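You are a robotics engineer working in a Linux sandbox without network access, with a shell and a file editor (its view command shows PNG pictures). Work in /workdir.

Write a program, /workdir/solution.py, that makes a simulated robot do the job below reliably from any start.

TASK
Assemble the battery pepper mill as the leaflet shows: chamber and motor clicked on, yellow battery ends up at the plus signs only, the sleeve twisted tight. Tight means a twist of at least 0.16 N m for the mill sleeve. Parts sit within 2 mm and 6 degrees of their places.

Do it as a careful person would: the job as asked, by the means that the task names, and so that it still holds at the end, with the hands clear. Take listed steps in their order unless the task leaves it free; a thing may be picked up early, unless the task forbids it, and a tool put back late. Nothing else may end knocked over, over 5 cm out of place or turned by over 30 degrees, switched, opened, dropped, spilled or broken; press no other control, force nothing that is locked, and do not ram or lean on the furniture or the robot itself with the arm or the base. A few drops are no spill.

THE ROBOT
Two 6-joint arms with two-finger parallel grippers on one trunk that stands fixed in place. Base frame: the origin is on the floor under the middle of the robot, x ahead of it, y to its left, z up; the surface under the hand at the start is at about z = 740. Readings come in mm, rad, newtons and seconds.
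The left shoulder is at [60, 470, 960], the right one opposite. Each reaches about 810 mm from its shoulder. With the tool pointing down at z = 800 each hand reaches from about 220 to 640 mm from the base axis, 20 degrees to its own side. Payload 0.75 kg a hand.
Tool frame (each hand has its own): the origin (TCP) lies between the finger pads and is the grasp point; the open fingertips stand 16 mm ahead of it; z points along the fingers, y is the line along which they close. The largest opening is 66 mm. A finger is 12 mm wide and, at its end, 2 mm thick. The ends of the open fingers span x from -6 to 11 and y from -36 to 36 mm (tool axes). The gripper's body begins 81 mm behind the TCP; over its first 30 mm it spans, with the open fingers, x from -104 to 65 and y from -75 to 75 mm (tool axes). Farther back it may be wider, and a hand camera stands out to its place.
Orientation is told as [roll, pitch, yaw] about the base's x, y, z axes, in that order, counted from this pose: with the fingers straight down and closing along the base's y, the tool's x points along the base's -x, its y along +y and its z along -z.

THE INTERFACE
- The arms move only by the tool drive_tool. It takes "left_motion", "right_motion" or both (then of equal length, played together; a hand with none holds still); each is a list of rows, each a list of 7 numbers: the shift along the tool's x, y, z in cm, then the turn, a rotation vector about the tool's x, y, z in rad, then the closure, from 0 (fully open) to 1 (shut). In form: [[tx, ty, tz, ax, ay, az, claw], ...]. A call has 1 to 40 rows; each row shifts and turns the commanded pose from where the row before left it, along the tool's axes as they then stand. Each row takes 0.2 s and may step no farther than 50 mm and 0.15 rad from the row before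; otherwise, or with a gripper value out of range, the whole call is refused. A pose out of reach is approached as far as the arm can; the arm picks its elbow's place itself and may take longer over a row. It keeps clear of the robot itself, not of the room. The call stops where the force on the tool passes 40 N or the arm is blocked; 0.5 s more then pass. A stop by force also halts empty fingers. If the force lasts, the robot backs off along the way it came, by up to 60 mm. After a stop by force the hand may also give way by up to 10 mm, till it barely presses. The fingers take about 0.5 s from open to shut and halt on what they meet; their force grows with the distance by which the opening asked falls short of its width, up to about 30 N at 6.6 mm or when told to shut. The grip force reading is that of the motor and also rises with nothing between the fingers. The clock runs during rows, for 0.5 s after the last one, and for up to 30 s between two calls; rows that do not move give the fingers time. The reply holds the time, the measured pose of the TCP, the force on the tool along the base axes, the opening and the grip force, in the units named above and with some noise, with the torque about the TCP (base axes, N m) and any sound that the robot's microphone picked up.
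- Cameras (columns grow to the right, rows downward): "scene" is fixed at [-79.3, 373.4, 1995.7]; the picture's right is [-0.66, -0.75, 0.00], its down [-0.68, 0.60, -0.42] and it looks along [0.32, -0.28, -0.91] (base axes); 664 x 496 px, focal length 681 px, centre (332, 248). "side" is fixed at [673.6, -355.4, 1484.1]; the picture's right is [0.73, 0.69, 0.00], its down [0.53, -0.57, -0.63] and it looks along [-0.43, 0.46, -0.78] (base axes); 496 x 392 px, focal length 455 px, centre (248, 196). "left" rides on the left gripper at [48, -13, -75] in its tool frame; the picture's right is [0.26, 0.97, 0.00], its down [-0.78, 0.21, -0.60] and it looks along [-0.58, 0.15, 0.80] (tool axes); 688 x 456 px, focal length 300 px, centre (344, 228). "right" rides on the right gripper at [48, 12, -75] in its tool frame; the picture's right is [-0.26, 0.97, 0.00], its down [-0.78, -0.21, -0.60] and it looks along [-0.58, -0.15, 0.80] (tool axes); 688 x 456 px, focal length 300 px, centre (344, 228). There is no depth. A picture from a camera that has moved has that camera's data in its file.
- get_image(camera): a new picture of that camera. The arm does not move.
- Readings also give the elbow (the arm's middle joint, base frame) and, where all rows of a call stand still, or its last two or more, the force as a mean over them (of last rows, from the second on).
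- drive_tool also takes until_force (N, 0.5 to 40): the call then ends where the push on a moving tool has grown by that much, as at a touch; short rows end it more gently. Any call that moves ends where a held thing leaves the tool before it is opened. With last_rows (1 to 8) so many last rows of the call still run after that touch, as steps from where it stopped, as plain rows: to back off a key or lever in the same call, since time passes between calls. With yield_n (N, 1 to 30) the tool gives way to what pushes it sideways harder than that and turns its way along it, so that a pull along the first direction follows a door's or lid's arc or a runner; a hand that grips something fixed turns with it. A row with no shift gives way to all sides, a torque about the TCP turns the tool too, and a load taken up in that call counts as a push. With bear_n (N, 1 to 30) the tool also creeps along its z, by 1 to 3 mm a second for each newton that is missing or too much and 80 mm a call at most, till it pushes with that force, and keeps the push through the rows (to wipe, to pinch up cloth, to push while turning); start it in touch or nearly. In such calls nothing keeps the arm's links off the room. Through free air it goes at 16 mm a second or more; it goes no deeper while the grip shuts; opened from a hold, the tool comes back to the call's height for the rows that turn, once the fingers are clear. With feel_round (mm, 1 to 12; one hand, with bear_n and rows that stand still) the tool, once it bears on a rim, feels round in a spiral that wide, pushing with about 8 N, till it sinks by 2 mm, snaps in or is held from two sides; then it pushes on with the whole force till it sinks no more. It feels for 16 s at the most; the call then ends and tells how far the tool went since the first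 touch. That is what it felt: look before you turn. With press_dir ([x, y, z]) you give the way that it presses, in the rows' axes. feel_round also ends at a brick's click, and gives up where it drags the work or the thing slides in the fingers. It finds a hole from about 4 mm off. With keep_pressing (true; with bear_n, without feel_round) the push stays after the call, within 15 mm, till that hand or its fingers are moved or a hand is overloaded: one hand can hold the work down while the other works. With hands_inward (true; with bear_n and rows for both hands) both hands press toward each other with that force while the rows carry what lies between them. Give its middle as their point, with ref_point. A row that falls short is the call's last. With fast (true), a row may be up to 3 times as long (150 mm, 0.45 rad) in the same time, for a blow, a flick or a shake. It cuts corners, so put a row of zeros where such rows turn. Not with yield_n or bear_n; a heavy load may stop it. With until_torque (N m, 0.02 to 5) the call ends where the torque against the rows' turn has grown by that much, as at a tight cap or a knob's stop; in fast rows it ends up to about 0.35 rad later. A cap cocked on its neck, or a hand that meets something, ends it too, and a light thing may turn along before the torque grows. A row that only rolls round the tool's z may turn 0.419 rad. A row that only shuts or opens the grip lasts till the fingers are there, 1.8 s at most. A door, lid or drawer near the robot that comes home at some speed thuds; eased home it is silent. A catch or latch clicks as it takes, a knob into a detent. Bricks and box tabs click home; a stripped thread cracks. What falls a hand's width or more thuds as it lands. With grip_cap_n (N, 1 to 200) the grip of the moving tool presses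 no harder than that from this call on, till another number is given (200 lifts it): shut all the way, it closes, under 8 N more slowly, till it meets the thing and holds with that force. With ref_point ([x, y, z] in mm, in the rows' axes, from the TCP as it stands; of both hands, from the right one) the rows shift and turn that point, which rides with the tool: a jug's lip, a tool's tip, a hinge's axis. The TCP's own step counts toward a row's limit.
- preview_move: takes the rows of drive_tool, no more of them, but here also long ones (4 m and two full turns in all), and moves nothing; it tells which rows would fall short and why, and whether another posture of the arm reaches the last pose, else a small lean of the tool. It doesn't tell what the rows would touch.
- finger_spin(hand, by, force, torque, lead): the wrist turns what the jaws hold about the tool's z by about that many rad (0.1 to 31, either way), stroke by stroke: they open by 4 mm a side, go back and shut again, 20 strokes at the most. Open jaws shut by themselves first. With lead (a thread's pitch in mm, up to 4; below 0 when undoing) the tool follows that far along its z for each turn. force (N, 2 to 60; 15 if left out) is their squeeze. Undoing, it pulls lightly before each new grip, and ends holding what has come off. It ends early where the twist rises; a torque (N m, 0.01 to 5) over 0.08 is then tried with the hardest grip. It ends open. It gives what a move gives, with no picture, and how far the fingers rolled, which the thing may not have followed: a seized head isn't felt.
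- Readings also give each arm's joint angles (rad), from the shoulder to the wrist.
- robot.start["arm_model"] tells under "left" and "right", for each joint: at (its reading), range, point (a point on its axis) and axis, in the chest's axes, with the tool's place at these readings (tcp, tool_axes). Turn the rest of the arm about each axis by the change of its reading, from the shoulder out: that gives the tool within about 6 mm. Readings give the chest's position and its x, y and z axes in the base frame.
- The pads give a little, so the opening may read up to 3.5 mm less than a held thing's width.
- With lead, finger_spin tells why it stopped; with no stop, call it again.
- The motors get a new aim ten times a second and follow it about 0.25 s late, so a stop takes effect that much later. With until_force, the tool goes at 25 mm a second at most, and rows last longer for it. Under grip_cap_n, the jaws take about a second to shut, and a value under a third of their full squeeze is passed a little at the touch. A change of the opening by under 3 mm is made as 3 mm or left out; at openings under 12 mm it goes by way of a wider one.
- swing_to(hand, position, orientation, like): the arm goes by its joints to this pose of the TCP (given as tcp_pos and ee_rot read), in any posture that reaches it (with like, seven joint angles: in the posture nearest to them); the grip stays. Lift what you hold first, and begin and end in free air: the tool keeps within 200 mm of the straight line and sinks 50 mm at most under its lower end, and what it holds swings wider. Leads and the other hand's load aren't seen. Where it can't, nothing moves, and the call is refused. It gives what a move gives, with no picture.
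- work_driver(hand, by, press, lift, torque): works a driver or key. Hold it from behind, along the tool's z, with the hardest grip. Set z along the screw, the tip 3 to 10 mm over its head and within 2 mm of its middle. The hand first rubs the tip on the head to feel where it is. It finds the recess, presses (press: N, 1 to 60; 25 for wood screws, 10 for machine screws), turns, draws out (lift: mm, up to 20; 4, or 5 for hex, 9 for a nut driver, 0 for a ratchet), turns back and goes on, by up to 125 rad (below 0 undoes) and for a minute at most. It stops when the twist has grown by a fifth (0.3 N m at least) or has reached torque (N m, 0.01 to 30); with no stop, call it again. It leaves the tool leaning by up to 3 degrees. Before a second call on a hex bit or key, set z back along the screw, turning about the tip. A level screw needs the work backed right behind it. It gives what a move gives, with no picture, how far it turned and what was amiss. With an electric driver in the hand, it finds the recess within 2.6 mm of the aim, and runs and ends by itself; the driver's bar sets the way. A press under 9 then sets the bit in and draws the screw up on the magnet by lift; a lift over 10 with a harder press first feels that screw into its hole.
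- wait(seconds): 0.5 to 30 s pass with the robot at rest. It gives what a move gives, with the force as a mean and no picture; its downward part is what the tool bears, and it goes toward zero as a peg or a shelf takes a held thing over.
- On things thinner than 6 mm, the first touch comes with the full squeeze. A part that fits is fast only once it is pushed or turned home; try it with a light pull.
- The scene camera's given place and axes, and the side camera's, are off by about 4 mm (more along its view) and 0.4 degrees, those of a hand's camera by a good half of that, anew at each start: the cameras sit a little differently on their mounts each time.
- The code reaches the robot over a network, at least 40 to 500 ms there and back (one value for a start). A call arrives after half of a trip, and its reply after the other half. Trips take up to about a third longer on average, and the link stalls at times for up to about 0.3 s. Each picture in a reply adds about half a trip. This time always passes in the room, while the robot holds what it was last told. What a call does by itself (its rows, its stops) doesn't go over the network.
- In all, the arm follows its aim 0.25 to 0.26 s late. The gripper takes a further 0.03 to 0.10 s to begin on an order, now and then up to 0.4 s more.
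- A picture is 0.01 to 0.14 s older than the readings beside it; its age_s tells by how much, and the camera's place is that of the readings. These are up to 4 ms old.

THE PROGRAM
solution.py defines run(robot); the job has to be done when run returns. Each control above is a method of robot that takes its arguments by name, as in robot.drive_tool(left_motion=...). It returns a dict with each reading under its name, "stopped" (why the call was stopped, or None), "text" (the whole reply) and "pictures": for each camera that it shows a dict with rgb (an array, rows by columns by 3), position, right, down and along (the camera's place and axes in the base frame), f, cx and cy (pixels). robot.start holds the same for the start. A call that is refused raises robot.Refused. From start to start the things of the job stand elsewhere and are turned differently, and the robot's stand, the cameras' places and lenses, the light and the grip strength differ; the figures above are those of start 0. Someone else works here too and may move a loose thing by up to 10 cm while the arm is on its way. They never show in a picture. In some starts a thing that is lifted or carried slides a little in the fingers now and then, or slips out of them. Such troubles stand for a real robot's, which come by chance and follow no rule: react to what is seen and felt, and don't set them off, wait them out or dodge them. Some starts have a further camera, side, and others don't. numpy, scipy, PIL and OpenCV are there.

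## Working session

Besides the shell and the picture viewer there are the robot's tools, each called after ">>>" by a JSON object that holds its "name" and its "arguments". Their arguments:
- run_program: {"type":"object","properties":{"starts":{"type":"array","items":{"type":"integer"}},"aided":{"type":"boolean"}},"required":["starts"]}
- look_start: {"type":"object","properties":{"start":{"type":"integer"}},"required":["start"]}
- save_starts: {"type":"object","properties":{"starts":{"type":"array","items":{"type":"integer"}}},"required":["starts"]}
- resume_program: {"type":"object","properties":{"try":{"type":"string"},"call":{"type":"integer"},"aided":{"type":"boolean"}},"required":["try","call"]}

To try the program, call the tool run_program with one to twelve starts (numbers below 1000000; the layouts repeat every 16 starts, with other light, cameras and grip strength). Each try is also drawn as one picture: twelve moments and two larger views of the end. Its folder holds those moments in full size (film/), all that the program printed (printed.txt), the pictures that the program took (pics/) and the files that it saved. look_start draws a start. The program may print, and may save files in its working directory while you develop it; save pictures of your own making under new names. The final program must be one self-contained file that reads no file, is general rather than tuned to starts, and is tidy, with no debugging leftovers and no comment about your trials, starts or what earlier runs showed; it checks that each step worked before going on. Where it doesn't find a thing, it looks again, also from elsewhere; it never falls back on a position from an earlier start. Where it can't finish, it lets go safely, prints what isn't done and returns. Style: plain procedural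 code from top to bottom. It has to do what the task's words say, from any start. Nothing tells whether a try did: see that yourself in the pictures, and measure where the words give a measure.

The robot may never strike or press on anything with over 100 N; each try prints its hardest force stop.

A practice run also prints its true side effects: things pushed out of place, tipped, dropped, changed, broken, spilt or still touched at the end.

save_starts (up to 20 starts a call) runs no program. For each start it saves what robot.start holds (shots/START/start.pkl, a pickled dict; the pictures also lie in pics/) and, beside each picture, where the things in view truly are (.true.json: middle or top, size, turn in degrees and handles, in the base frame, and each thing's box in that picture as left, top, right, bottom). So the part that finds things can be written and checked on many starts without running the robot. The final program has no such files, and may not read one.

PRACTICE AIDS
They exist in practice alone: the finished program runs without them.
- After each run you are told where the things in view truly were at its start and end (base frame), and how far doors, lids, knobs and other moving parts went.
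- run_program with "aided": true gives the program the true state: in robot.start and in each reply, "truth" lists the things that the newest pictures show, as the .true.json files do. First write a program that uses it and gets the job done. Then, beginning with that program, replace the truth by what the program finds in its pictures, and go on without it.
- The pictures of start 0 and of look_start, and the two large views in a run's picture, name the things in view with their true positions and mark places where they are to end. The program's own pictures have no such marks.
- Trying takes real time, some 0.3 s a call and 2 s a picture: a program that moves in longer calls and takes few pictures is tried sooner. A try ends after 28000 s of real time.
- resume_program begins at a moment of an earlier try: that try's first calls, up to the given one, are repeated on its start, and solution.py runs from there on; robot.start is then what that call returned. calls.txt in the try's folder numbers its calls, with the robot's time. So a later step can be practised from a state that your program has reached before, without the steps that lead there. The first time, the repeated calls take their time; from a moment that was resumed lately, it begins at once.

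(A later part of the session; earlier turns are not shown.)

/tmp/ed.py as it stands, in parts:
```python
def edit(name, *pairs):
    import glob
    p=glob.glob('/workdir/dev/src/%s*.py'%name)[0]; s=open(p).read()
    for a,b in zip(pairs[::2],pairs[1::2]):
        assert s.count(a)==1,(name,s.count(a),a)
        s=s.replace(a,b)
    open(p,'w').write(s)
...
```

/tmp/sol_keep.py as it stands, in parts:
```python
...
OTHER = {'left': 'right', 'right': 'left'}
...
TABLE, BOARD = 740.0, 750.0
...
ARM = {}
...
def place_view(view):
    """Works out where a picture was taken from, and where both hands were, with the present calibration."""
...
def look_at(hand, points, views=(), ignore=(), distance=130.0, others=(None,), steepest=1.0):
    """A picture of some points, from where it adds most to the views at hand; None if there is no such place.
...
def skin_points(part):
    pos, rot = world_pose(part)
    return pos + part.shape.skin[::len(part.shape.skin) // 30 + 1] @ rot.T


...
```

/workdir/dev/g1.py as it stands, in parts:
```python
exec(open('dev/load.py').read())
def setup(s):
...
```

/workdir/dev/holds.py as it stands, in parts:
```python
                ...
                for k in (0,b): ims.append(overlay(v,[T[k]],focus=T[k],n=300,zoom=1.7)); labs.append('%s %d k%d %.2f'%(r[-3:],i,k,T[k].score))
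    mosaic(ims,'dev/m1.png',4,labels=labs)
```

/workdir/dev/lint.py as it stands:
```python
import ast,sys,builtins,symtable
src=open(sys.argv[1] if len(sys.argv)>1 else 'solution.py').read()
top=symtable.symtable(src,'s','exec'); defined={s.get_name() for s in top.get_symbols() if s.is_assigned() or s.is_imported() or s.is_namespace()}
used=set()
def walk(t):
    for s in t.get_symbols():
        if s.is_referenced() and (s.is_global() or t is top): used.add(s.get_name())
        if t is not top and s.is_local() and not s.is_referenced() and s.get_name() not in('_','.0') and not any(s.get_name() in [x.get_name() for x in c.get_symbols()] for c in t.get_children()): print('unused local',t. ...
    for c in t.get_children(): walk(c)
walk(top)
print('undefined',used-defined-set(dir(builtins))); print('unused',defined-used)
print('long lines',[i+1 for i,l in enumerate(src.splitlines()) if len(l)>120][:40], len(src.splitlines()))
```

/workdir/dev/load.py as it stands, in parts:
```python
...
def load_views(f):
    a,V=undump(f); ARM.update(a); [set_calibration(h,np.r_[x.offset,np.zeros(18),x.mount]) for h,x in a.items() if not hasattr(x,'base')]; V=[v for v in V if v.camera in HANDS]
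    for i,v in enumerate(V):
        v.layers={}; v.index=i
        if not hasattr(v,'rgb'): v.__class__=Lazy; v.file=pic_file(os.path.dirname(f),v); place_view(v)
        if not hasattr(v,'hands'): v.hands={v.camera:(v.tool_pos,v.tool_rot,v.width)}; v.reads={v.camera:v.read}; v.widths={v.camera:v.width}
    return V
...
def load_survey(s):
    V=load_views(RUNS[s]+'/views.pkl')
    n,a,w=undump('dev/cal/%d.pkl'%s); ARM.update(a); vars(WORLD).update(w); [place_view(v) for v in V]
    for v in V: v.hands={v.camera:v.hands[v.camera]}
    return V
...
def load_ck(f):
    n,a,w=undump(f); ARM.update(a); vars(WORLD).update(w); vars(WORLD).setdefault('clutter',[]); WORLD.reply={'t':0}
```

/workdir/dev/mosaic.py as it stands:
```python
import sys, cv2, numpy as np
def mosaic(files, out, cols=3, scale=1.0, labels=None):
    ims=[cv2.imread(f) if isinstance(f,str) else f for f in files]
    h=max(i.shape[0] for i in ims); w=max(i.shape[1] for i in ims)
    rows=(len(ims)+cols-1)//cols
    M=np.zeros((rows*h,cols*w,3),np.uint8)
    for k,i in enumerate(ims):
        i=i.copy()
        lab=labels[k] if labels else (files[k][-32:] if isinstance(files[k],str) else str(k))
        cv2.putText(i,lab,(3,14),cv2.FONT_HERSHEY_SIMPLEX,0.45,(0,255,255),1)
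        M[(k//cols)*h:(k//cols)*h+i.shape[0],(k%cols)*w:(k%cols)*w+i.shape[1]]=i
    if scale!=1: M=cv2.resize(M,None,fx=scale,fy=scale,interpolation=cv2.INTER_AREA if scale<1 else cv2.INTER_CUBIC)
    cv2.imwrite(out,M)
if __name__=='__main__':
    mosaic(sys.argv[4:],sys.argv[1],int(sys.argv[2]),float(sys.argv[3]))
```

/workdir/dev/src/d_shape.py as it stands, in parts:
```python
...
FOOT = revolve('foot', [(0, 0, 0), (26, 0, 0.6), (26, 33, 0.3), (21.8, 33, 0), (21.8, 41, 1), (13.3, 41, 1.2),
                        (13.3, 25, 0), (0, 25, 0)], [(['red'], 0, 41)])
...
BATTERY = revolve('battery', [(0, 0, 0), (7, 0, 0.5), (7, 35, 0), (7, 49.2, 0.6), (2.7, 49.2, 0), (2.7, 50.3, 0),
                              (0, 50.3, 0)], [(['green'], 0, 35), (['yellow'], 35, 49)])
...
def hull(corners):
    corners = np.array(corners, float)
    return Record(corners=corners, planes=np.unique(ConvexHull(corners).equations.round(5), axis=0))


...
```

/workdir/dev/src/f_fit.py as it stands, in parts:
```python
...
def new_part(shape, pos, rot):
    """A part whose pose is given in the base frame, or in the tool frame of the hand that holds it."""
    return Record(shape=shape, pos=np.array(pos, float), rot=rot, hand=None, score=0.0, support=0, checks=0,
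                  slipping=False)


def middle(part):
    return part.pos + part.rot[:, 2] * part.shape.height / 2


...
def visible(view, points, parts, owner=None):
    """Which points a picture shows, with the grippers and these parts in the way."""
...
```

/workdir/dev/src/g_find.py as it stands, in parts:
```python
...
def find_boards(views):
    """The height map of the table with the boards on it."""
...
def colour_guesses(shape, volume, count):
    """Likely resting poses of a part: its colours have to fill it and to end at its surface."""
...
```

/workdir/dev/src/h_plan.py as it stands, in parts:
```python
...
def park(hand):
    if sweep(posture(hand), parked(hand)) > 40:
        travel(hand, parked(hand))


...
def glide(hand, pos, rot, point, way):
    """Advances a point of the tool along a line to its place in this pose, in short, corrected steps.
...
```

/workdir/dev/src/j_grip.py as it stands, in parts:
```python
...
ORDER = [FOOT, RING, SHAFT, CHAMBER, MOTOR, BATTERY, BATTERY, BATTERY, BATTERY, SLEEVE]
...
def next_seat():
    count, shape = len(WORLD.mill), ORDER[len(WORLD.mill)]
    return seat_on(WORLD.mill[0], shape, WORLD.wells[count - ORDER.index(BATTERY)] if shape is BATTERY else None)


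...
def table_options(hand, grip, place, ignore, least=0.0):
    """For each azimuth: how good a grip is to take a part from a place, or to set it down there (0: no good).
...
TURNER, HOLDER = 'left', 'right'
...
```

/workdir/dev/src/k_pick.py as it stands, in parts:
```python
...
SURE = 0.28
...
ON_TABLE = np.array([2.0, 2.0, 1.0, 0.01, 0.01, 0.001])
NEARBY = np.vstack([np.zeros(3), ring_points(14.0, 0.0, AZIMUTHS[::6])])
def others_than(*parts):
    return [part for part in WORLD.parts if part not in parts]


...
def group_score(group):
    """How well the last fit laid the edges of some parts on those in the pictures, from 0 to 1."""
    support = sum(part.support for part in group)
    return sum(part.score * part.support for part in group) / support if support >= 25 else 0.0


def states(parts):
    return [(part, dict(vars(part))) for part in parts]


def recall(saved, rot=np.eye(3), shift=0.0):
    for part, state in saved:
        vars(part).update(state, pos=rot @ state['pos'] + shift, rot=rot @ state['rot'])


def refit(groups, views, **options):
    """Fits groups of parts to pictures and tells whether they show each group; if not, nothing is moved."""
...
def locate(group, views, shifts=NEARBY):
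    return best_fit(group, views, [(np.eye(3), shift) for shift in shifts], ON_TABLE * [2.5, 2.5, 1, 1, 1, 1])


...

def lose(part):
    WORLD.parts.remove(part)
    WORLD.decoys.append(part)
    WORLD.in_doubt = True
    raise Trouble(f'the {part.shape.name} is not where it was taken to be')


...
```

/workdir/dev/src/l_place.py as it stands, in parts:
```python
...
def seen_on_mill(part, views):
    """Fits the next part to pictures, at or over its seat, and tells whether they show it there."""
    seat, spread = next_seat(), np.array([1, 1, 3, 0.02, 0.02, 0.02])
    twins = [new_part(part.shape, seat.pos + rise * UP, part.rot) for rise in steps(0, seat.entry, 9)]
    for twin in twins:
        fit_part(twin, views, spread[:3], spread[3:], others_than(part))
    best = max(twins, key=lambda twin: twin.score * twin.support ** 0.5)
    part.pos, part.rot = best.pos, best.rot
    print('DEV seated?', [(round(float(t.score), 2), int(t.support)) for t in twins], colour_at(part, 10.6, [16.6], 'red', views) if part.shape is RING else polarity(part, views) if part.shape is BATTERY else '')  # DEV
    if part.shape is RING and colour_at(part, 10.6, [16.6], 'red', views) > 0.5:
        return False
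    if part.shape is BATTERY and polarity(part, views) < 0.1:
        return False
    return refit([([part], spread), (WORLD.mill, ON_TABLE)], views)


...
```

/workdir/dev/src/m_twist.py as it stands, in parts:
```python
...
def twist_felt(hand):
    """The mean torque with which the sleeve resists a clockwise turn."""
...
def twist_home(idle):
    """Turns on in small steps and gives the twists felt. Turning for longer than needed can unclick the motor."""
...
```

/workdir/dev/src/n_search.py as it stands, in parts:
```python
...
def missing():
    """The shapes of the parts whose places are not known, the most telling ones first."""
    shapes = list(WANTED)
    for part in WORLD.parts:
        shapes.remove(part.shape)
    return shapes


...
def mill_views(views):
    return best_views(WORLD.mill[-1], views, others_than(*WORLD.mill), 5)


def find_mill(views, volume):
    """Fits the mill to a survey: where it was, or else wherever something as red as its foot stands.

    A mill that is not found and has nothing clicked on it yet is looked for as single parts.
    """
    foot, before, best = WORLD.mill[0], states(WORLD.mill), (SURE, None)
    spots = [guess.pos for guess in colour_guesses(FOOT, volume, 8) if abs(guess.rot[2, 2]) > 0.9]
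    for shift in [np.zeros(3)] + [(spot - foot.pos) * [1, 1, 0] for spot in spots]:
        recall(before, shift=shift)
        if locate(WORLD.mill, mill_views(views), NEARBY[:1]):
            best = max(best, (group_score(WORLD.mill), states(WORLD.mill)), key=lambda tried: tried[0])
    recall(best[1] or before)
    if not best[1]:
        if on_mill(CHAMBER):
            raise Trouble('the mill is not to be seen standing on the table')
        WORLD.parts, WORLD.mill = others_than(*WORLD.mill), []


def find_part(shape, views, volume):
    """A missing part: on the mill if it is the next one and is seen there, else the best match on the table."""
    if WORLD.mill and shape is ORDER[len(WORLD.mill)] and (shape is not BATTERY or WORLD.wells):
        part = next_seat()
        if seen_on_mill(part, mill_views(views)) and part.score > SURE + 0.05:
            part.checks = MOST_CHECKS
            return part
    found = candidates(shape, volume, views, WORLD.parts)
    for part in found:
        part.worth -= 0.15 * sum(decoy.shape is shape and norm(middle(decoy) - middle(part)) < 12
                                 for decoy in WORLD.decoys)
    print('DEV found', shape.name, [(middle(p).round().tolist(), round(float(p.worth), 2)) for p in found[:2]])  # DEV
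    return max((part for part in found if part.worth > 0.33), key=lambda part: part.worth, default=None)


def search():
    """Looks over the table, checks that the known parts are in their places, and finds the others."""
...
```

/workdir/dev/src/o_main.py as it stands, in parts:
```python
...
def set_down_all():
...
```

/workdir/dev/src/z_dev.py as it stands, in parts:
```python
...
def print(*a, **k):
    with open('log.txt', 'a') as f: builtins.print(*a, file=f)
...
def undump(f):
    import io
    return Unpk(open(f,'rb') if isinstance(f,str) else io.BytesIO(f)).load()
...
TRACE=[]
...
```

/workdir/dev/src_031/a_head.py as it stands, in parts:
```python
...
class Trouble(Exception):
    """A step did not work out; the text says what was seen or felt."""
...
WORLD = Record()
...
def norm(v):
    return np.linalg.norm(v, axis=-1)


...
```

>>> {"name": "run_program", "arguments": {"starts": [208,212,213]}}

```text
start 208: the program ran to its end; ended at 147 s after 117 calls; force stops 0; side effects: none; picture: runs/042_start208/film.png
truly, at the start (base frame, mm): mill foot middle [371.0, 133.0, 760.0], turned -82.0 degrees; burr ring middle [425.0, 332.0, 758.0], turned 138.0 degrees; burr shaft middle [440.0, 98.0, 769.0], turned -61.0 degrees; battery middle [305.0, -5.0, 757.0], turned -95.0 degrees; battery middle [301.0, -51.0, 757.0], turned -95.0 degrees; battery middle [296.0, -97.0, 757.0], turned -95.0 degrees; battery middle [292.0, -143.0, 757.0], turned -95.0 degrees; pepper chamber middle [394.0, 264.0, 772.0], turned -75.0 degrees; motor unit middle [269.0, 162.0, 764.0], turned 60.0 degrees; mill sleeve middle [430.0, -88.0, 776.0], turned -155.0 degrees; battery parts board middle [348.0, -78.0, 749.0], turned -95.0 degrees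; grinder parts board middle [343.0, 349.0, 745.0], turned -109.0 degrees; leaflet middle [635.0, 142.0, 873.0], turned -87.0 degrees; milk chocolate middle [295.0, -355.0, 748.0], turned -87.0 degrees; mint chocolate middle [220.0, -355.0, 748.0], turned -93.0 degrees; marshmallow pack middle [380.0, -352.0, 752.0], turned -94.0 degrees
truly, at the end (base frame, mm): mill foot middle [371.0, 133.0, 760.0], turned -82.0 degrees; burr ring middle [425.0, 332.0, 758.0], turned 138.0 degrees; burr shaft middle [440.0, 98.0, 769.0], turned -61.0 degrees; battery middle [305.0, -5.0, 757.0], turned -95.0 degrees; battery middle [301.0, -51.0, 757.0], turned -95.0 degrees; battery middle [296.0, -97.0, 757.0], turned -95.0 degrees; battery middle [292.0, -143.0, 757.0], turned -95.0 degrees; pepper chamber middle [394.0, 264.0, 772.0], turned -75.0 degrees; motor unit middle [269.0, 162.0, 764.0], turned 60.0 degrees; mill sleeve middle [430.0, -88.0, 776.0], turned -155.0 degrees; battery parts board middle [348.0, -78.0, 749.0], turned -95.0 degrees; grinder parts board middle [343.0, 349.0, 745.0], turned -109.0 degrees; leaflet middle [635.0, 142.0, 873.0], turned -87.0 degrees; milk chocolate middle [295.0, -355.0, 748.0], turned -87.0 degrees; mint chocolate middle [220.0, -355.0, 748.0], turned -93.0 degrees; marshmallow pack middle [380.0, -352.0, 752.0], turned -94.0 degrees
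0.021 0.017 0.024 0.017 0.011 0.046 0.025 | -0.011 -0.017 -0.032 -0.010 -0.033 -0.038 -0.029 | 0.024 0.022 0.041 0.041 0.016 0.014 0.036 | sd 0.020 lag 0.0016

start 212: the program ran to its end; ended at 129 s after 117 calls; force stops 0; side effects: none; picture: runs/042_start212/film.png
truly, at the start (base frame, mm): mill foot middle [507.0, 113.0, 760.0], turned -80.0 degrees; burr ring middle [548.0, 344.0, 758.0], turned 60.0 degrees; burr shaft middle [604.0, 186.0, 769.0], turned -69.0 degrees; battery middle [455.0, -37.0, 757.0], turned -90.0 degrees; battery middle [455.0, -83.0, 757.0], turned -90.0 degrees; battery middle [455.0, -129.0, 757.0], turned -90.0 degrees; battery middle [455.0, -175.0, 757.0], turned -90.0 degrees; pepper chamber middle [493.0, 397.0, 772.0], turned -56.0 degrees; motor unit middle [358.0, 396.0, 770.0], turned 158.0 degrees; mill sleeve middle [597.0, -70.0, 776.0], turned -152.0 degrees; grinder parts board middle [490.0, 333.0, 745.0], turned -103.0 degrees; battery parts board middle [505.0, -105.0, 749.0], turned -90.0 degrees; mint chocolate middle [370.0, -355.0, 748.0], turned -93.0 degrees; milk chocolate middle [445.0, -355.0, 748.0], turned -87.0 degrees; leaflet middle [788.0, 106.0, 873.0], turned -95.0 degrees
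truly, at the end (base frame, mm): mill foot middle [507.0, 113.0, 760.0], turned -80.0 degrees; burr ring middle [548.0, 344.0, 758.0], turned 60.0 degrees; burr shaft middle [604.0, 186.0, 769.0], turned -69.0 degrees; battery middle [455.0, -37.0, 757.0], turned -90.0 degrees; battery middle [455.0, -83.0, 757.0], turned -90.0 degrees; battery middle [455.0, -129.0, 757.0], turned -90.0 degrees; battery middle [455.0, -175.0, 757.0], turned -90.0 degrees; pepper chamber middle [493.0, 397.0, 772.0], turned -56.0 degrees; motor unit middle [358.0, 396.0, 770.0], turned 158.0 degrees; mill sleeve middle [597.0, -70.0, 776.0], turned -152.0 degrees; grinder parts board middle [490.0, 333.0, 745.0], turned -103.0 degrees; battery parts board middle [505.0, -105.0, 749.0], turned -90.0 degrees; mint chocolate middle [370.0, -355.0, 748.0], turned -93.0 degrees; milk chocolate middle [445.0, -355.0, 748.0], turned -87.0 degrees; leaflet middle [788.0, 106.0, 873.0], turned -95.0 degrees
0.012 -0.007 0.010 0.028 0.023 -0.004 0.010 | -0.040 -0.041 -0.037 -0.022 -0.020 -0.032 -0.025 | 0.011 0.030 0.001 0.006 0.023 0.012 0.003 | sd 0.018 lag 0.0013

start 213: the program ran to its end; ended at 123 s after 117 calls; force stops 0; side effects: none; picture: runs/042_start213/film.png
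truly, at the start (base frame, mm): mill foot middle [497.0, 46.0, 760.0], turned -96.0 degrees; burr ring middle [499.0, 119.0, 748.0], turned 58.0 degrees; burr shaft middle [543.0, 137.0, 769.0], turned -171.0 degrees; battery middle [405.0, -84.0, 757.0], turned -97.0 degrees; battery middle [399.0, -129.0, 757.0], turned -97.0 degrees; battery middle [394.0, -175.0, 757.0], turned -97.0 degrees; battery middle [388.0, -220.0, 757.0], turned -97.0 degrees; pepper chamber middle [562.0, 257.0, 769.0], turned -143.0 degrees; motor unit middle [367.0, 404.0, 764.0], turned 105.0 degrees; mill sleeve middle [528.0, -158.0, 776.0], turned -142.0 degrees; grinder parts board middle [450.0, 266.0, 745.0], turned -92.0 degrees; battery parts board middle [446.0, -158.0, 749.0], turned -97.0 degrees; leaflet middle [741.0, 50.0, 873.0], turned -89.0 degrees
truly, at the end (base frame, mm): mill foot middle [497.0, 46.0, 760.0], turned -96.0 degrees; burr ring middle [499.0, 119.0, 748.0], turned 58.0 degrees; burr shaft middle [543.0, 137.0, 769.0], turned -171.0 degrees; battery middle [405.0, -84.0, 757.0], turned -97.0 degrees; battery middle [399.0, -129.0, 757.0], turned -97.0 degrees; battery middle [394.0, -175.0, 757.0], turned -97.0 degrees; battery middle [388.0, -220.0, 757.0], turned -97.0 degrees; pepper chamber middle [562.0, 257.0, 769.0], turned -143.0 degrees; motor unit middle [367.0, 404.0, 764.0], turned 105.0 degrees; mill sleeve middle [528.0, -158.0, 776.0], turned -142.0 degrees; grinder parts board middle [450.0, 266.0, 745.0], turned -92.0 degrees; battery parts board middle [446.0, -158.0, 749.0], turned -97.0 degrees; leaflet middle [741.0, 50.0, 873.0], turned -89.0 degrees
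0.010 0.003 0.045 0.027 0.023 0.013 0.015 | -0.043 -0.012 -0.050 -0.022 -0.027 -0.049 -0.045 | 0.035 0.017 0.028 0.032 0.017 0.050 0.032 | sd 0.018 lag -0.0013
```

```bash
cd /workdir && cat dev/ed.py && cat > /tmp/e.py <<'E'
exec(open('/workdir/dev/ed.py').read())
edit('l_', """    part.pos, part.rot = best.pos, best.rot
    print('DEV seated?'""", """    part.pos, part.rot = best.pos, best.rot
    print('DEV seated?'""",
"""    return refit([([part], spread), (WORLD.mill, ON_TABLE)], views)
""", """    return refit([([part], spread), (WORLD.mill, ON_TABLE)], views) or refit([([part], spread)], views)
""")
edit('n_', '''def find_mill(views, volume):
    """Fits the mill to a survey: where it was, or else wherever something as red as its foot stands.

    A mill that is not found and has nothing clicked on it yet is looked for as single parts.
    """
    foot, before, best = WORLD.mill[0], states(WORLD.mill), (SURE, None)
    spots = [guess.pos for guess in colour_guesses(FOOT, volume, 8) if abs(guess.rot[2, 2]) > 0.9]
    for shift in [np.zeros(3)] + [(spot - foot.pos) * [1, 1, 0] for spot in spots]:
        recall(before, shift=shift)
        if locate(WORLD.mill, mill_views(views), NEARBY[:1]):
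            best = max(best, (group_score(WORLD.mill), states(WORLD.mill)), key=lambda tried: tried[0])
''', '''def may_be_on_mill(shape):
    return WORLD.mill and [shape] == ORDER[len(WORLD.mill):][:1] and (shape is not BATTERY or WORLD.wells)


def find_mill(views, volume):
    """Fits the mill to a survey: where it was, or else wherever something as red as its foot stands.

    It is also tried with its next part on it, if that is missing. A mill that is not found and has nothing
    clicked on it yet is looked for as single parts.
    """
    foot, before, best = WORLD.mill[0], states(WORLD.mill), (SURE, None)
    spots = [guess.pos for guess in colour_guesses(FOOT, volume, 8) if abs(guess.rot[2, 2]) > 0.9]
    shifts = [np.zeros(3)] + [(spot - foot.pos) * [1, 1, 0] for spot in spots]
    for shift, with_next in itertools.product(shifts, {False, any(map(may_be_on_mill, missing()))}):
        recall(before, shift=shift)
        group = WORLD.mill + ([next_seat()] if with_next else [])
        if locate(group, mill_views(views), NEARBY[:1]):
            best = max(best, (group_score(group), states(WORLD.mill)), key=lambda tried: tried[0])
''',
"    if WORLD.mill and shape is ORDER[len(WORLD.mill)] and (shape is not BATTERY or WORLD.wells):", "    if may_be_on_mill(shape):")
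edit('k_', '''def lose(part):
    WORLD.parts.remove(part)
    WORLD.decoys.append(part)
    WORLD.in_doubt = True
    raise Trouble(f'the {part.shape.name} is not where it was taken to be')
''', '''def doubt(reason):
    """Breaks off a step, so that the table is looked over anew."""
    WORLD.in_doubt = True
    raise Trouble(reason)


def lose(part):
    WORLD.parts.remove(part)
    WORLD.decoys.append(part)
    doubt(f'the {part.shape.name} is not where it was taken to be')


def check_neighbours(hand, place):
    """Looks whether the loose parts that someone could have moved to a place still lie where they were."""
    views = []
    for part in others_than(*WORLD.mill):
        if not part.hand and part.shape is not BATTERY and norm(middle(part) - middle(place)) < 190:
            points = skin_points(part)
            shown = [view for view in views if visible(view, points, others_than(part)).mean() > 0.9]
            shown = shown or [view for view in [look_at(hand, points, [], [part], 160.0)] if view]
            if shown and not locate([new_part(part.shape, part.pos, part.rot)], shown, NEARBY[:1]):
                doubt(f'the {part.shape.name} seems to have been moved')
            views += [view for view in shown if view not in views]
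''')
E
grep -n "class Record" -A6 dev/src/a_head.py; grep -n "def hull" -A12 dev/src/d_shape.py;  grep -n "def find_clutter" -A32 dev/src/g_find.py; grep -n "def best_views" -A14 dev/src/g_find.py
```

```text
def edit(name, *pairs):
    import glob
    p=glob.glob('/workdir/dev/src/%s*.py'%name)[0]; s=open(p).read()
    for a,b in zip(pairs[::2],pairs[1::2]):
        assert s.count(a)==1,(name,s.count(a),a)
        s=s.replace(a,b)
    open(p,'w').write(s)
def replace_def(name, func, text):
    import glob,re
    p=glob.glob('/workdir/dev/src/%s*.py'%name)[0]; s=open(p).read()
    m=re.search(r'^def %s\(.*?(?=^\S|\Z)'%func, s[0:], re.S|re.M)
    a=m.start(); m2=re.search(r'\n\n\n', s[a:]); b=a+m2.start()+3 if m2 else len(s)
    s=s[:a]+(text.strip('\n')+'\n\n\n' if text.strip() else '')+s[b:]
    open(p,'w').write(s)
20:class Record:
21-    """A plain bundle of named values."""
22-
23-    def __init__(self, **values):
24-        vars(self).update(values)
25-
26-
82:def hull(corners):
83-    corners = np.array(corners, float)
84-    return Record(corners=corners, planes=np.unique(ConvexHull(corners).equations.round(5), axis=0))
85-
86-
87-def convex(sections, spacing):
88-    """A convex solid through rectangles (z, x from, x to, y from, y to), with points all over its skin."""
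89-    sections = np.array(sorted(sections), float)
90-    solid, skin = hull([(x, y, s[0]) for s in sections for x in s[1:3] for y in s[3:5]]), []
91-    for z in steps(sections[0, 0], sections[-1, 0], spacing):
92-        x0, x1, y0, y1 = (np.interp(z, sections[:, 0], sections[:, i]) for i in range(1, 5))
93-        skin += [(x, y, z) for x in steps(x0, x1, spacing) for y in steps(y0, y1, spacing)
94-                 if x in (x0, x1) or y in (y0, y1) or z in sections[[0, -1], 0]]
96:def find_clutter(views):
97-    """Boxes round the other things on the table: sharply outlined patches, away from the boards and the parts."""
98-    grid, tones = grid_points((WORLD.edge + 16, AREA_LOW[1]), AREA_HIGH, 3.0, [TABLE + 15])[:, :, 0], []
99-    for view in views:
100-        pixels, depth = project(view, grid)
101-        shown = in_picture(view, pixels, depth) & (sample(covered_pixels(view, WORLD.stands), pixels) == 0)
102-        tones.append(np.where(shown[..., None], np.log(sample(layers(view)['tone'], pixels) + 10), np.nan))
103-    tone = np.ma.median(np.ma.masked_invalid(tones), axis=0)
104-    contrast = cv2.morphologyEx(tone.filled(0), cv2.MORPH_GRADIENT, np.ones((3, 3))).max(axis=2)
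105-    known = ndimage.binary_dilation((WORLD.floor[cells(grid)] > TABLE) | np.ma.getmaskarray(tone)[..., 0], iterations=8)
106-    for part in WORLD.parts:
107-        known |= norm(grid - middle(part)) < 25 + 0.8 * part.shape.height
108-    odd = ndimage.binary_fill_holes(ndimage.binary_closing(contrast > 0.125, np.ones((3, 3))) & ~known)
109-    patches, count = ndimage.label(ndimage.binary_opening(odd, np.ones((9, 9))))
110-    boxes = [cv2.boxPoints(cv2.minAreaRect(grid[patches == i + 1][:, :2].astype(np.float32))) for i in range(count)]
111-    WORLD.clutter = [hull([(*corner, z) for corner in box for z in (TABLE - 10, TABLE + 28)]) for box in boxes]
112-
113-
114-def note_cradle(part):
115-    """A battery that lies on a board lies between four posts. They replace those noted there before."""
116-    centre, along = middle(part), part.rot[:, 2]
117-    if part.shape is BATTERY and abs(centre[2] - BOARD - 7) < 4:
118-        WORLD.posts = [post for post in WORLD.posts if norm(post.corners.mean(axis=0) - centre) > 29]
119-        WORLD.posts += [hull([centre + a * i * along + b * j * np.cross(UP, along) + c * UP
120-                              for a in (13, 18.5) for b in (7.5, 13) for c in (-9, 2)])
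121-                        for i in (1, -1) for j in (1, -1)]
122-
123-
124-def colour_volume(views, low, high, voxel):
125-    points = grid_points(low, high, voxel, TABLE + voxel * np.arange(0.5, 24 if voxel > 5 else 20))
126-    return Record(points=points, voxel=voxel,
127-                  colours=mean_colours(views, points, ['red', 'green', 'yellow', 'steel', 'dark']))
128-
214:def best_views(part, views, others, count=8):
215-    """The pictures that show most of a part, and from nearest."""
216-    cloud = middle(part) + 0.6 * part.shape.radius * np.vstack([np.eye(3), -np.eye(3)])
217-    worth = [visible(view, cloud, others).mean() / norm(view.pos - middle(part)) for view in views]
218-    return [views[i] for i in np.argsort(worth)[::-1][:count] if worth[i] > 0]
219-
220-
221-def flipped(part):
222-    rot = part.rot @ about(0, np.pi)
223-    return new_part(part.shape, middle(part) - rot[:, 2] * part.shape.height / 2, rot)
224-
225-
226-def is_resting(part):
227-    return TABLE - 4 < middle(part)[2] - resting_height(part.shape, part.rot[:, 2]) < BOARD + 4
228-
```

```bash
cd /workdir && python3 - <<'E'
s=open('/tmp/e.py').read()
s=s.replace("def doubt(reason)","def start_over(reason)").replace("    doubt(f'the","    start_over(f'the").replace("locate([new_part(part.shape, part.pos, part.rot)], shown","locate([part], shown")
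s+='''
edit('k_', """    part = ARM[hand].held
    park(OTHER[hand])
    value, q = table_options(hand, part, place, [part])
""", """    part = ARM[hand].held
    if not WORLD.troubles:
        check_neighbours(OTHER[hand], place)
    park(OTHER[hand])
    value, q = table_options(hand, part, place, [part])
""", """        raise Trouble(f'something is in the way where the {part.shape.name} is to be set down')
""", """        WORLD.clutter.append(hull(skin_points(place)))
        start_over(f'something is in the way where the {part.shape.name} is to be set down')
""", """    if glide(hand, pos, rot, np.zeros(3), rot[:, 2]) < 3:
        centre_on""", """    WORLD.in_doubt = glide(hand, pos, rot, np.zeros(3), rot[:, 2]) > 3
    if not WORLD.in_doubt:
        centre_on""")
edit('l_', """        WORLD.in_doubt = True
        raise Trouble('the mill is not where it was taken to be')
""", """        start_over('the mill is not where it was taken to be')
""")
edit('o_', """    if any(part.slipping or part.shape not in to_fit[:1] or WORLD.troubles % 4 == 3 for part in held):
        set_down_all()
    elif WORLD.in_doubt or (to_fit and to_fit[0] in missing()):
        search()
""", """    if any(part.slipping for part in held):
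        set_down_all()
    elif WORLD.in_doubt or (to_fit and to_fit[0] in missing()):
        search()
    elif any(part.shape not in to_fit[:1] or WORLD.troubles % 4 == 3 for part in held):
        set_down_all()
""")
edit('m_', """# Torques in N m: what has to be felt, with a margin over the 0.16 asked for; what is enough once the last of
# the thread has been turned; and what ends the turn at once.
TIGHT_TWIST, FIRM_TWIST, MOST_TWIST = 0.21, 0.23, 0.55
""", """# Torques in N m: what has to be felt at the end of the thread (the 0.16 asked for, the wrist's own friction and
# a margin), and what ends the turn at once.
TIGHT_TWIST, MOST_TWIST = 0.23, 0.55
""", "def twist_home(idle):", "def twist_home():", "twist_felt(TURNER) - idle)", "twist_felt(TURNER))", "> FIRM_TWIST", "> TIGHT_TWIST",
"print('DEV twist', round(idle, 2), *TRACE", "print('DEV twist', *TRACE",
"    idle, lag, way = twist_felt(TURNER), arm.command - arm.read,", "    lag, way = arm.command - arm.read,",
"felt = twist_home(idle)", "felt = twist_home()", "np.mean(sorted(felt)[-2:])", "np.mean(sorted(felt[-14:])[-2:])")
'''
exec(s)
E
python3 dev/lint.py | tail -5; grep -n "in_doubt" dev/src/*.py | cut -c1-170; cat dev/h.py
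```

```text
unused local find_class self
unused local run i
undefined set()
unused {'T', 'ledge', 'back', 'state', 'snap', 'top', '_run', 'restore'}
long lines [508, 726, 836, 929, 1188, 1296, 1772, 1792, 1819, 1975, 2058, 2085, 2127, 2182, 2192, 2305, 2576, 2584, 2589, 2595, 2623, 2628, 2651] 2665
dev/src/h_plan.py:39:    things += [(part.shape, *world_pose(part)) for part in WORLD.parts + WORLD.decoys * WORLD.in_doubt
dev/src/k_pick.py:82:    WORLD.in_doubt = True
dev/src/k_pick.py:175:    WORLD.in_doubt = glide(hand, pos, rot, np.zeros(3), rot[:, 2]) > 3
dev/src/k_pick.py:176:    if not WORLD.in_doubt:
dev/src/n_search.py:93:    WORLD.in_doubt = bool(missing()) and WORLD.surveys < 2
dev/src/o_main.py:17:    elif WORLD.in_doubt or (to_fit and to_fit[0] in missing()):
dev/src/o_main.py:42:            arm.held, WORLD.in_doubt = None, True
dev/src/o_main.py:77:    WORLD.calibrated, WORLD.in_doubt, WORLD.tight, WORLD.motor_loose = False, True, False, False
def T(az,dip,roll): return tool_axes(*np.radians([az,dip,roll]))
def snap(c,tag):
    v=look(c); v.tag=tag; print('pic',len(VIEWS)-1,c,tag,v.n); return v
def state(tag=''):
    print('STATE',tag,'t',WORLD.reply['t'],[(p.shape.name,middle(p).round(1).tolist()) for p in WORLD.mill])
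def guarded(f):
    def g(robot):
        try: f(robot)
        except Exception: print(traceback.format_exc())
        dump_views()
    return g
_fit_groups=fit_groups
FITS=[]
def fit_groups(groups,views,*a,**k):
    r=_fit_groups(groups,views,*a,**k)
    if LOUD: FITS.append(([Record(**vars(p)) for g,_ in groups for p in g],[v.index for v in views]))
    return r
_dump_views=dump_views
def dump_views():
    _dump_views(); dump('fits',FITS)
def step_done():
    pause(); WORLD.nstep=getattr(WORLD,'nstep',0)+1; checkpoint('%d'%WORLD.nstep); print('=== mill',len(WORLD.mill),WORLD.mill and WORLD.mill[0].pos.round(1),'cpu %.0f'%time.process_time(),'MB',__import__('resource').getrusage(0).ru_maxrss//1024); dump_views()
_run=run
```

```bash
cd /workdir && python3 - <<'E'
exec(open('/workdir/dev/ed.py').read())
edit('k_',"WORLD.in_doubt = glide(hand, pos, rot, np.zeros(3), rot[:, 2]) > 3","WORLD.in_doubt = bool(glide(hand, pos, rot, np.zeros(3), rot[:, 2]) > 3)")
E
sed -n 1,95p dev/src/g_find.py; sed -n 124,255p dev/src/g_find.py
```

```text
# ---------------------------------------------------------------- finding things on the table

AREA_LOW, AREA_HIGH = np.array([160.0, -480.0]), np.array([740.0, 600.0])
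CELL = 2.0
STANDING = (FOOT, RING, SHAFT, CHAMBER)


def mean_colours(views, points, colours):
    """How like each colour some points look, on average over the pictures that show them."""
    flat = points.reshape(-1, 3).astype(np.float32)
    total, count = np.zeros((len(flat), len(colours)), np.float32), np.full(len(flat), len(views) / 30, np.float32)
    for view in views:
        pixels, depth = project(view, flat)
        index = np.flatnonzero(in_picture(view, pixels, depth))
        columns, rows = np.rint(pixels[index]).astype(int).T
        clear = covered_pixels(view, WORLD.stands)[rows, columns] == 0
        total[index[clear]] += np.dstack([layers(view)[c] for c in colours])[rows[clear], columns[clear]]
        count[index[clear]] += 1
    return {c: (total[:, i] / count / 255).reshape(points.shape[:-1]) for i, c in enumerate(colours)}


def find_stands(views):
    """The leaflets that stand facing the robot, each from a plane of printed points and the paper along it."""
    rng, stands = np.random.default_rng(0), []
    points = WORLD.landmarks[WORLD.landmarks[:, 2] > TABLE + 40]
    WORLD.stands = []
    while len(points) >= 12:
        a, b, c = points[rng.integers(len(points), size=(3, 600))]
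        normals = unit(np.cross(b - a, c - a) + 1e-9)
        on_plane = np.abs(normals @ points.T - (normals * a).sum(axis=1, keepdims=True)) < 3
        on_plane &= np.abs(normals @ heading(np.pi, 0.5))[:, None] > 0.88
        chosen = on_plane[on_plane.sum(axis=1).argmax()]
        printed, points = points[chosen], points[~chosen]
        if len(printed) < 12 or np.ptp(printed[:, 2]) < 60:
            break
        centre = np.median(printed, axis=0)
        normal = np.linalg.svd(printed - printed.mean(axis=0), full_matrices=False)[2][2]
        normal *= np.sign(normal[2])
        across = unit(np.cross(UP, normal))
        rising = np.cross(normal, across) / np.cross(normal, across)[2]
        base = centre - normal * np.dot(centre - printed.mean(axis=0), normal) + (TABLE - centre[2]) * rising
        spots = np.arange(-450.0, 450.0, 5)
        paper = mean_colours(views, base + spots[:, None, None] * across
                             + np.arange(8.0, 40, 4)[:, None] * rising, ['pale'])['pale'].mean(axis=1) > 0.45
        known = np.percentile((printed - base) @ across, [3, 97])
        between = (spots > known[0] - 3) & (spots < known[1] + 3)
        print('DEV stand', len(printed), normal, base.round(), paper[between].mean())  # DEV
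        if paper[between].mean() > 0.4:
            runs = ndimage.label(ndimage.binary_closing(paper | between, np.ones(7)))[0]
            ends = spots[runs == runs[np.abs(spots - known.mean()).argmin()]][[0, -1]] + [-5, 5]
            ridge = max(printed[:, 2].max() + 15 - TABLE, 265) * rising
            stands.append(hull([base + end * across + step for end in ends
                                for step in (-10 * rising, ridge, ridge * [2, 2, 0] - 10 * UP)]))
            points = points[solid_distance(stands[-1], points) > 15]
    WORLD.stands = stands


def cells(points):
    """Indices into the height map."""
    index = np.clip((points[..., :2] - AREA_LOW) / CELL + 0.5, 0, np.array(WORLD.floor.shape) - 1).astype(int)
    return index[..., 0], index[..., 1]


def grid_points(low, high, step, heights):
    return np.stack(np.meshgrid(np.arange(low[0], high[0], step), np.arange(low[1], high[1], step), heights,
                                indexing='ij'), axis=-1)


def find_boards(views):
    """The height map of the table with the boards on it."""
    wood = mean_colours(views, grid_points(AREA_LOW, AREA_HIGH, CELL, [BOARD])[:, :, 0], ['board'])['board']
    wood = cv2.morphologyEx(cv2.morphologyEx((wood > 0.4).astype(np.uint8), cv2.MORPH_CLOSE, np.ones((5, 5))),
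                            cv2.MORPH_OPEN, np.ones((7, 7)))
    boards = np.zeros_like(wood)
    for outline in cv2.findContours(wood, cv2.RETR_EXTERNAL, cv2.CHAIN_APPROX_SIMPLE)[0]:
        box = cv2.boxPoints(cv2.minAreaRect(outline))
        filled = cv2.contourArea(outline) > 0.7 * cv2.contourArea(box)
        if cv2.contourArea(outline) * CELL ** 2 > 80 * 80:
            cv2.fillPoly(boards, [np.rint(box).astype(np.int32) if filled else outline], 1)
    WORLD.floor = np.where(cv2.dilate(boards, np.ones((3, 3))) > 0, BOARD, TABLE)


def find_edge(views):
    """The table's near edge: the line across at which most pictures show a step in tone."""
    grid, jumps = grid_points((160, -250), (370, 450), 4.0, [TABLE])[:, ::4, 0], []
    for view in views:
        (near, depth), (far, _) = (project(view, grid + [x, 0, 0]) for x in (-4, 4))
        shown = in_picture(view, near, depth) & (sample(covered_pixels(view), near) == 0)
        jump = norm(sample(layers(view)['tone'], far) - sample(layers(view)['tone'], near))
        jumps.append(np.where(shown, jump, np.nan))
    strength = np.nanpercentile(np.concatenate(jumps + [np.zeros((len(grid), 20))], axis=1), 30, axis=1)
    print('DEV edge', grid[strength.argmax(), 0, 0], strength.round().astype(int))  # DEV
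    WORLD.edge = grid[strength.argmax(), 0, 0]


def colour_volume(views, low, high, voxel):
    points = grid_points(low, high, voxel, TABLE + voxel * np.arange(0.5, 24 if voxel > 5 else 20))
    return Record(points=points, voxel=voxel,
                  colours=mean_colours(views, points, ['red', 'green', 'yellow', 'steel', 'dark']))


def take_out(volume, part):
    """Removes the colour that a known part accounts for."""
    local = (volume.points - part.pos) @ part.rot
    within = ((np.hypot(local[..., 0], local[..., 1]) < part.shape.radius + 4)
              & (np.abs(local[..., 2] - part.shape.height / 2) < part.shape.height / 2 + 4))
    for colour in volume.colours.values():
        colour[within] = 0


def upright_to(axes):
    """Rotations that take the z axis to these directions."""
    return about(2, np.arctan2(axes[..., 1], axes[..., 0])) @ about(1, np.arccos(axes[..., 2].clip(-1, 1)))


def resting_height(shape, axes):
    """How high a part's middle lies over its lowest point."""
    rise = axes[..., 2, None]
    return (shape.corners[:, 0] * np.sqrt(1 - rise.clip(-1, 1) ** 2)
            - (shape.corners[:, 1] - shape.height / 2) * rise).max(axis=-1)


def at_rest(shape, centres, axes):
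    """The middles of parts with these axes, once they are set down on the table and the boards."""
    down = unit(axes * axes[:, 2:] - UP + [1e-6, 0, 0])
    heights = np.linspace(-0.5, 0.5, 7) * shape.height
    underside = (centres * [1, 1, 0])[:, None] + heights[:, None] * axes[:, None] + 0.9 * shape.radius * down[:, None]
    return np.c_[centres[:, :2], (WORLD.floor[cells(underside)] - underside[..., 2]).max(axis=1)]


def colour_guesses(shape, volume, count):
    """Likely resting poses of a part: its colours have to fill it and to end at its surface."""
    rng = np.random.default_rng(0)
    cloud = rng.uniform(-1, 1, (40000, 3)) * (np.array([shape.radius, shape.radius, shape.height / 2]) + 12)
    heights = cloud[:, 2] + shape.height / 2
    gaps = shape_distance(shape, np.c_[cloud[:, :2], heights])
    outside = np.abs(cloud[:, 2]) > shape.height / 2
    outside |= norm(cloud[:, :2]) > shape.radius * (shape is not SHAFT)
    fields = [np.maximum.reduce([volume.colours[c] for c in zone[0]]) for zone in shape.zones]
    either = np.maximum.reduce(fields)
    insides = [cloud[(gaps < 0) & (heights > low) & (heights < high)][:40] for _, low, high in shape.zones]
    shell = cloud[outside & (gaps > 5) & (gaps < 12)][:60]

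    def scores(centres, axes):
        centres = at_rest(shape, centres, axes)
        start, turns = centres[:, None] - volume.points[0, 0, 0], upright_to(axes)

        def values(field, points):
            index = np.rint((start + points @ turns.transpose(0, 2, 1)) / volume.voxel).astype(int)
            return field[tuple(np.clip(index, 0, np.array(field.shape) - 1).transpose(2, 0, 1))]
        raised = centres[:, 2] - WORLD.floor[cells(centres)] - resting_height(shape, np.rint(axes * UP))
        return (np.prod([values(*zone).mean(axis=1) for zone in zip(fields, insides)], axis=0) ** (1 / len(fields))
                - 0.7 * np.sqrt((values(either, shell) ** 2).mean(axis=1)) - 0.015 * raised.clip(min=0))

    size = max(2, int(1.3 * shape.radius / volume.voxel))
    peaks = ndimage.uniform_filter(fields[0], size)[:, :, 1:int(45 / volume.voxel)].max(axis=2)
    seeds = volume.points[:, :, 0].reshape(-1, 3)[np.argsort(-peaks.ravel())[:peaks.size // 16]]
    lying = [heading(a) for a in np.arange(16) * np.pi / 8]
    axes = np.array([UP, -UP] + lying + [unit(UP + 0.45 * way) for way in lying[::2]])
    table = np.array([scores(seeds, np.tile(axis, (len(seeds), 1))) for axis in axes])
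    best, starts = table.max(axis=0), []
    for _ in range(40):
        i = best.argmax()
        starts += [np.r_[seeds[i], axes[k]] for k in (0, 1, *np.argsort(-table[2:, i])[:5] + 2)]
        best[norm(seeds - seeds[i]) < 6 + shape.radius / 2] = -1
    centres, axes = np.hsplit(np.array(starts), 2)
    value, upright = scores(centres, axes), np.abs(axes[:, 2]) > 0.99
    for step in 0.96 ** np.arange(60):
        tried = (centres + step * (2 + shape.height / 10) * rng.normal(size=centres.shape),
                 unit(axes + 0.14 * step * rng.normal(size=axes.shape) * [1, 1, 0.3] * ~upright[:, None]))
        gain = scores(*tried)
        better = gain > value
        for kept, new in zip((centres, axes, value), tried + (gain,)):
            kept[better] = new[better]
    centres, guesses = at_rest(shape, centres, axes), []
    rank = value + 0.08 * (axes[:, 2] > 0.99 if shape in STANDING else np.abs(axes[:, 2]) < 0.2)
    while len(guesses) < count and rank.max() > 0.05:
        i = rank.argmax()
        guesses.append(new_part(shape, centres[i] - axes[i] * shape.height / 2, upright_to(axes[i])))
        guesses[-1].colour = value[i]
        near = norm(centres - centres[i]) < 10 + shape.height / 4
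        rank[near] -= np.where(axes[near] @ axes[i] > 0.93, 1, 0.04)
    return guesses


def best_views(part, views, others, count=8):
    """The pictures that show most of a part, and from nearest."""
    cloud = middle(part) + 0.6 * part.shape.radius * np.vstack([np.eye(3), -np.eye(3)])
    worth = [visible(view, cloud, others).mean() / norm(view.pos - middle(part)) for view in views]
    return [views[i] for i in np.argsort(worth)[::-1][:count] if worth[i] > 0]


def flipped(part):
    rot = part.rot @ about(0, np.pi)
    return new_part(part.shape, middle(part) - rot[:, 2] * part.shape.height / 2, rot)


def is_resting(part):
    return TABLE - 4 < middle(part)[2] - resting_height(part.shape, part.rot[:, 2]) < BOARD + 4


def candidates(shape, volume, views, known):
    """Matches for a part that is not among the known ones, the likeliest first."""
    found = []
    for guess in colour_guesses(shape, volume, 24):
        near, swing = best_views(guess, views, known), 3.0 / max(shape.height / 2, shape.radius + 5)
        if not near:
            continue
        fit_part(guess, near, max(2.5, shape.height / 25), swing, known, starts=50)
        twins = [guess]
        if guess.score > 0.12 and shape is not BATTERY:
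            twins.append(flipped(guess))
            if shape.height > 2.5 * shape.radius:
                twins += [new_part(shape, twin.pos + way * shape.height / 9 * twin.rot[:, 2], twin.rot)
                          for twin in twins for way in (1, -1)]
            for twin in twins:
                fit_part(twin, near, 2.5, swing, known)
        part = max(twins, key=lambda twin: twin.score * twin.support ** 0.5 * is_resting(twin))
        part.worth = part.score * min(part.support / 150, 1) + 0.2 * guess.colour
        print('DEV guess', shape.name, middle(part), part.rot[:, 2], '%.2f %.2f %d' % (part.score, guess.colour, part.support), [(round(t.score, 2), t.support) for t in twins]) if LOUD > 2 else 0  # DEV
        if is_resting(part):
            found.append(part)
            if part.worth > (0.78 if shape is RING else 0.52):
                break
    return sorted(found, key=lambda part: -part.worth)
```

```bash
cd /workdir && cat > /tmp/c4.py <<'E'
exec(open('dev/load.py').read())
import re,time
ims=[];labs=[]
for run in sys.argv[1:]:
    run=glob.glob('runs/'+run)[0]
    V=load_views(run+'/views.pkl')
    cks=sorted([int(re.findall(r'ck_(\d+)',f)[0]) for f in glob.glob(run+'/ck_*.pkl')]); c=0
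    for k in cks[:-1]:
        n1,_,w1=undump(run+'/ck_%d.pkl'%(k+1)); n0=undump(run+'/ck_%d.pkl'%k)[0]
        load_ck(run+'/ck_%d.pkl'%k)
        if w1['surveys']==WORLD.surveys or c>1: continue
        c+=1
        vs=[v for v in V if n0<v.n<=n1]
        for v in vs: place_view(v)
        old=WORLD.floor>TABLE; find_boards(vs); new=WORLD.floor>TABLE
        ims.append(cv2.resize(np.dstack([old,old&new,new]).astype(np.uint8)[::-1,::-1]*255,(380,204))); labs.append('%s %d mill%d held%d'%(run[-3:],k,len(WORLD.mill),sum(bool(p.hand) for p in WORLD.parts)))
        for v in vs: v.layers={}; vars(v).pop('_rgb',None)
while len(ims)%4: ims.append(ims[0]*0); labs.append('')
for i,l in zip(ims,labs): cv2.putText(i,l,(5,15),0,.5,(0,255,255),1)
cv2.imwrite('dev/m1.png',np.vstack([np.hstack(ims[i:i+4]) for i in range(0,len(ims),4)]))
E
python3 /tmp/c4.py 039_start193 039_start194 039_start198 039_start201 039_start202 039_start203 041_start208 041_start211 041_start212 041_start213 041_start215 041_start220 041_start222
```

```text
(no output)
```

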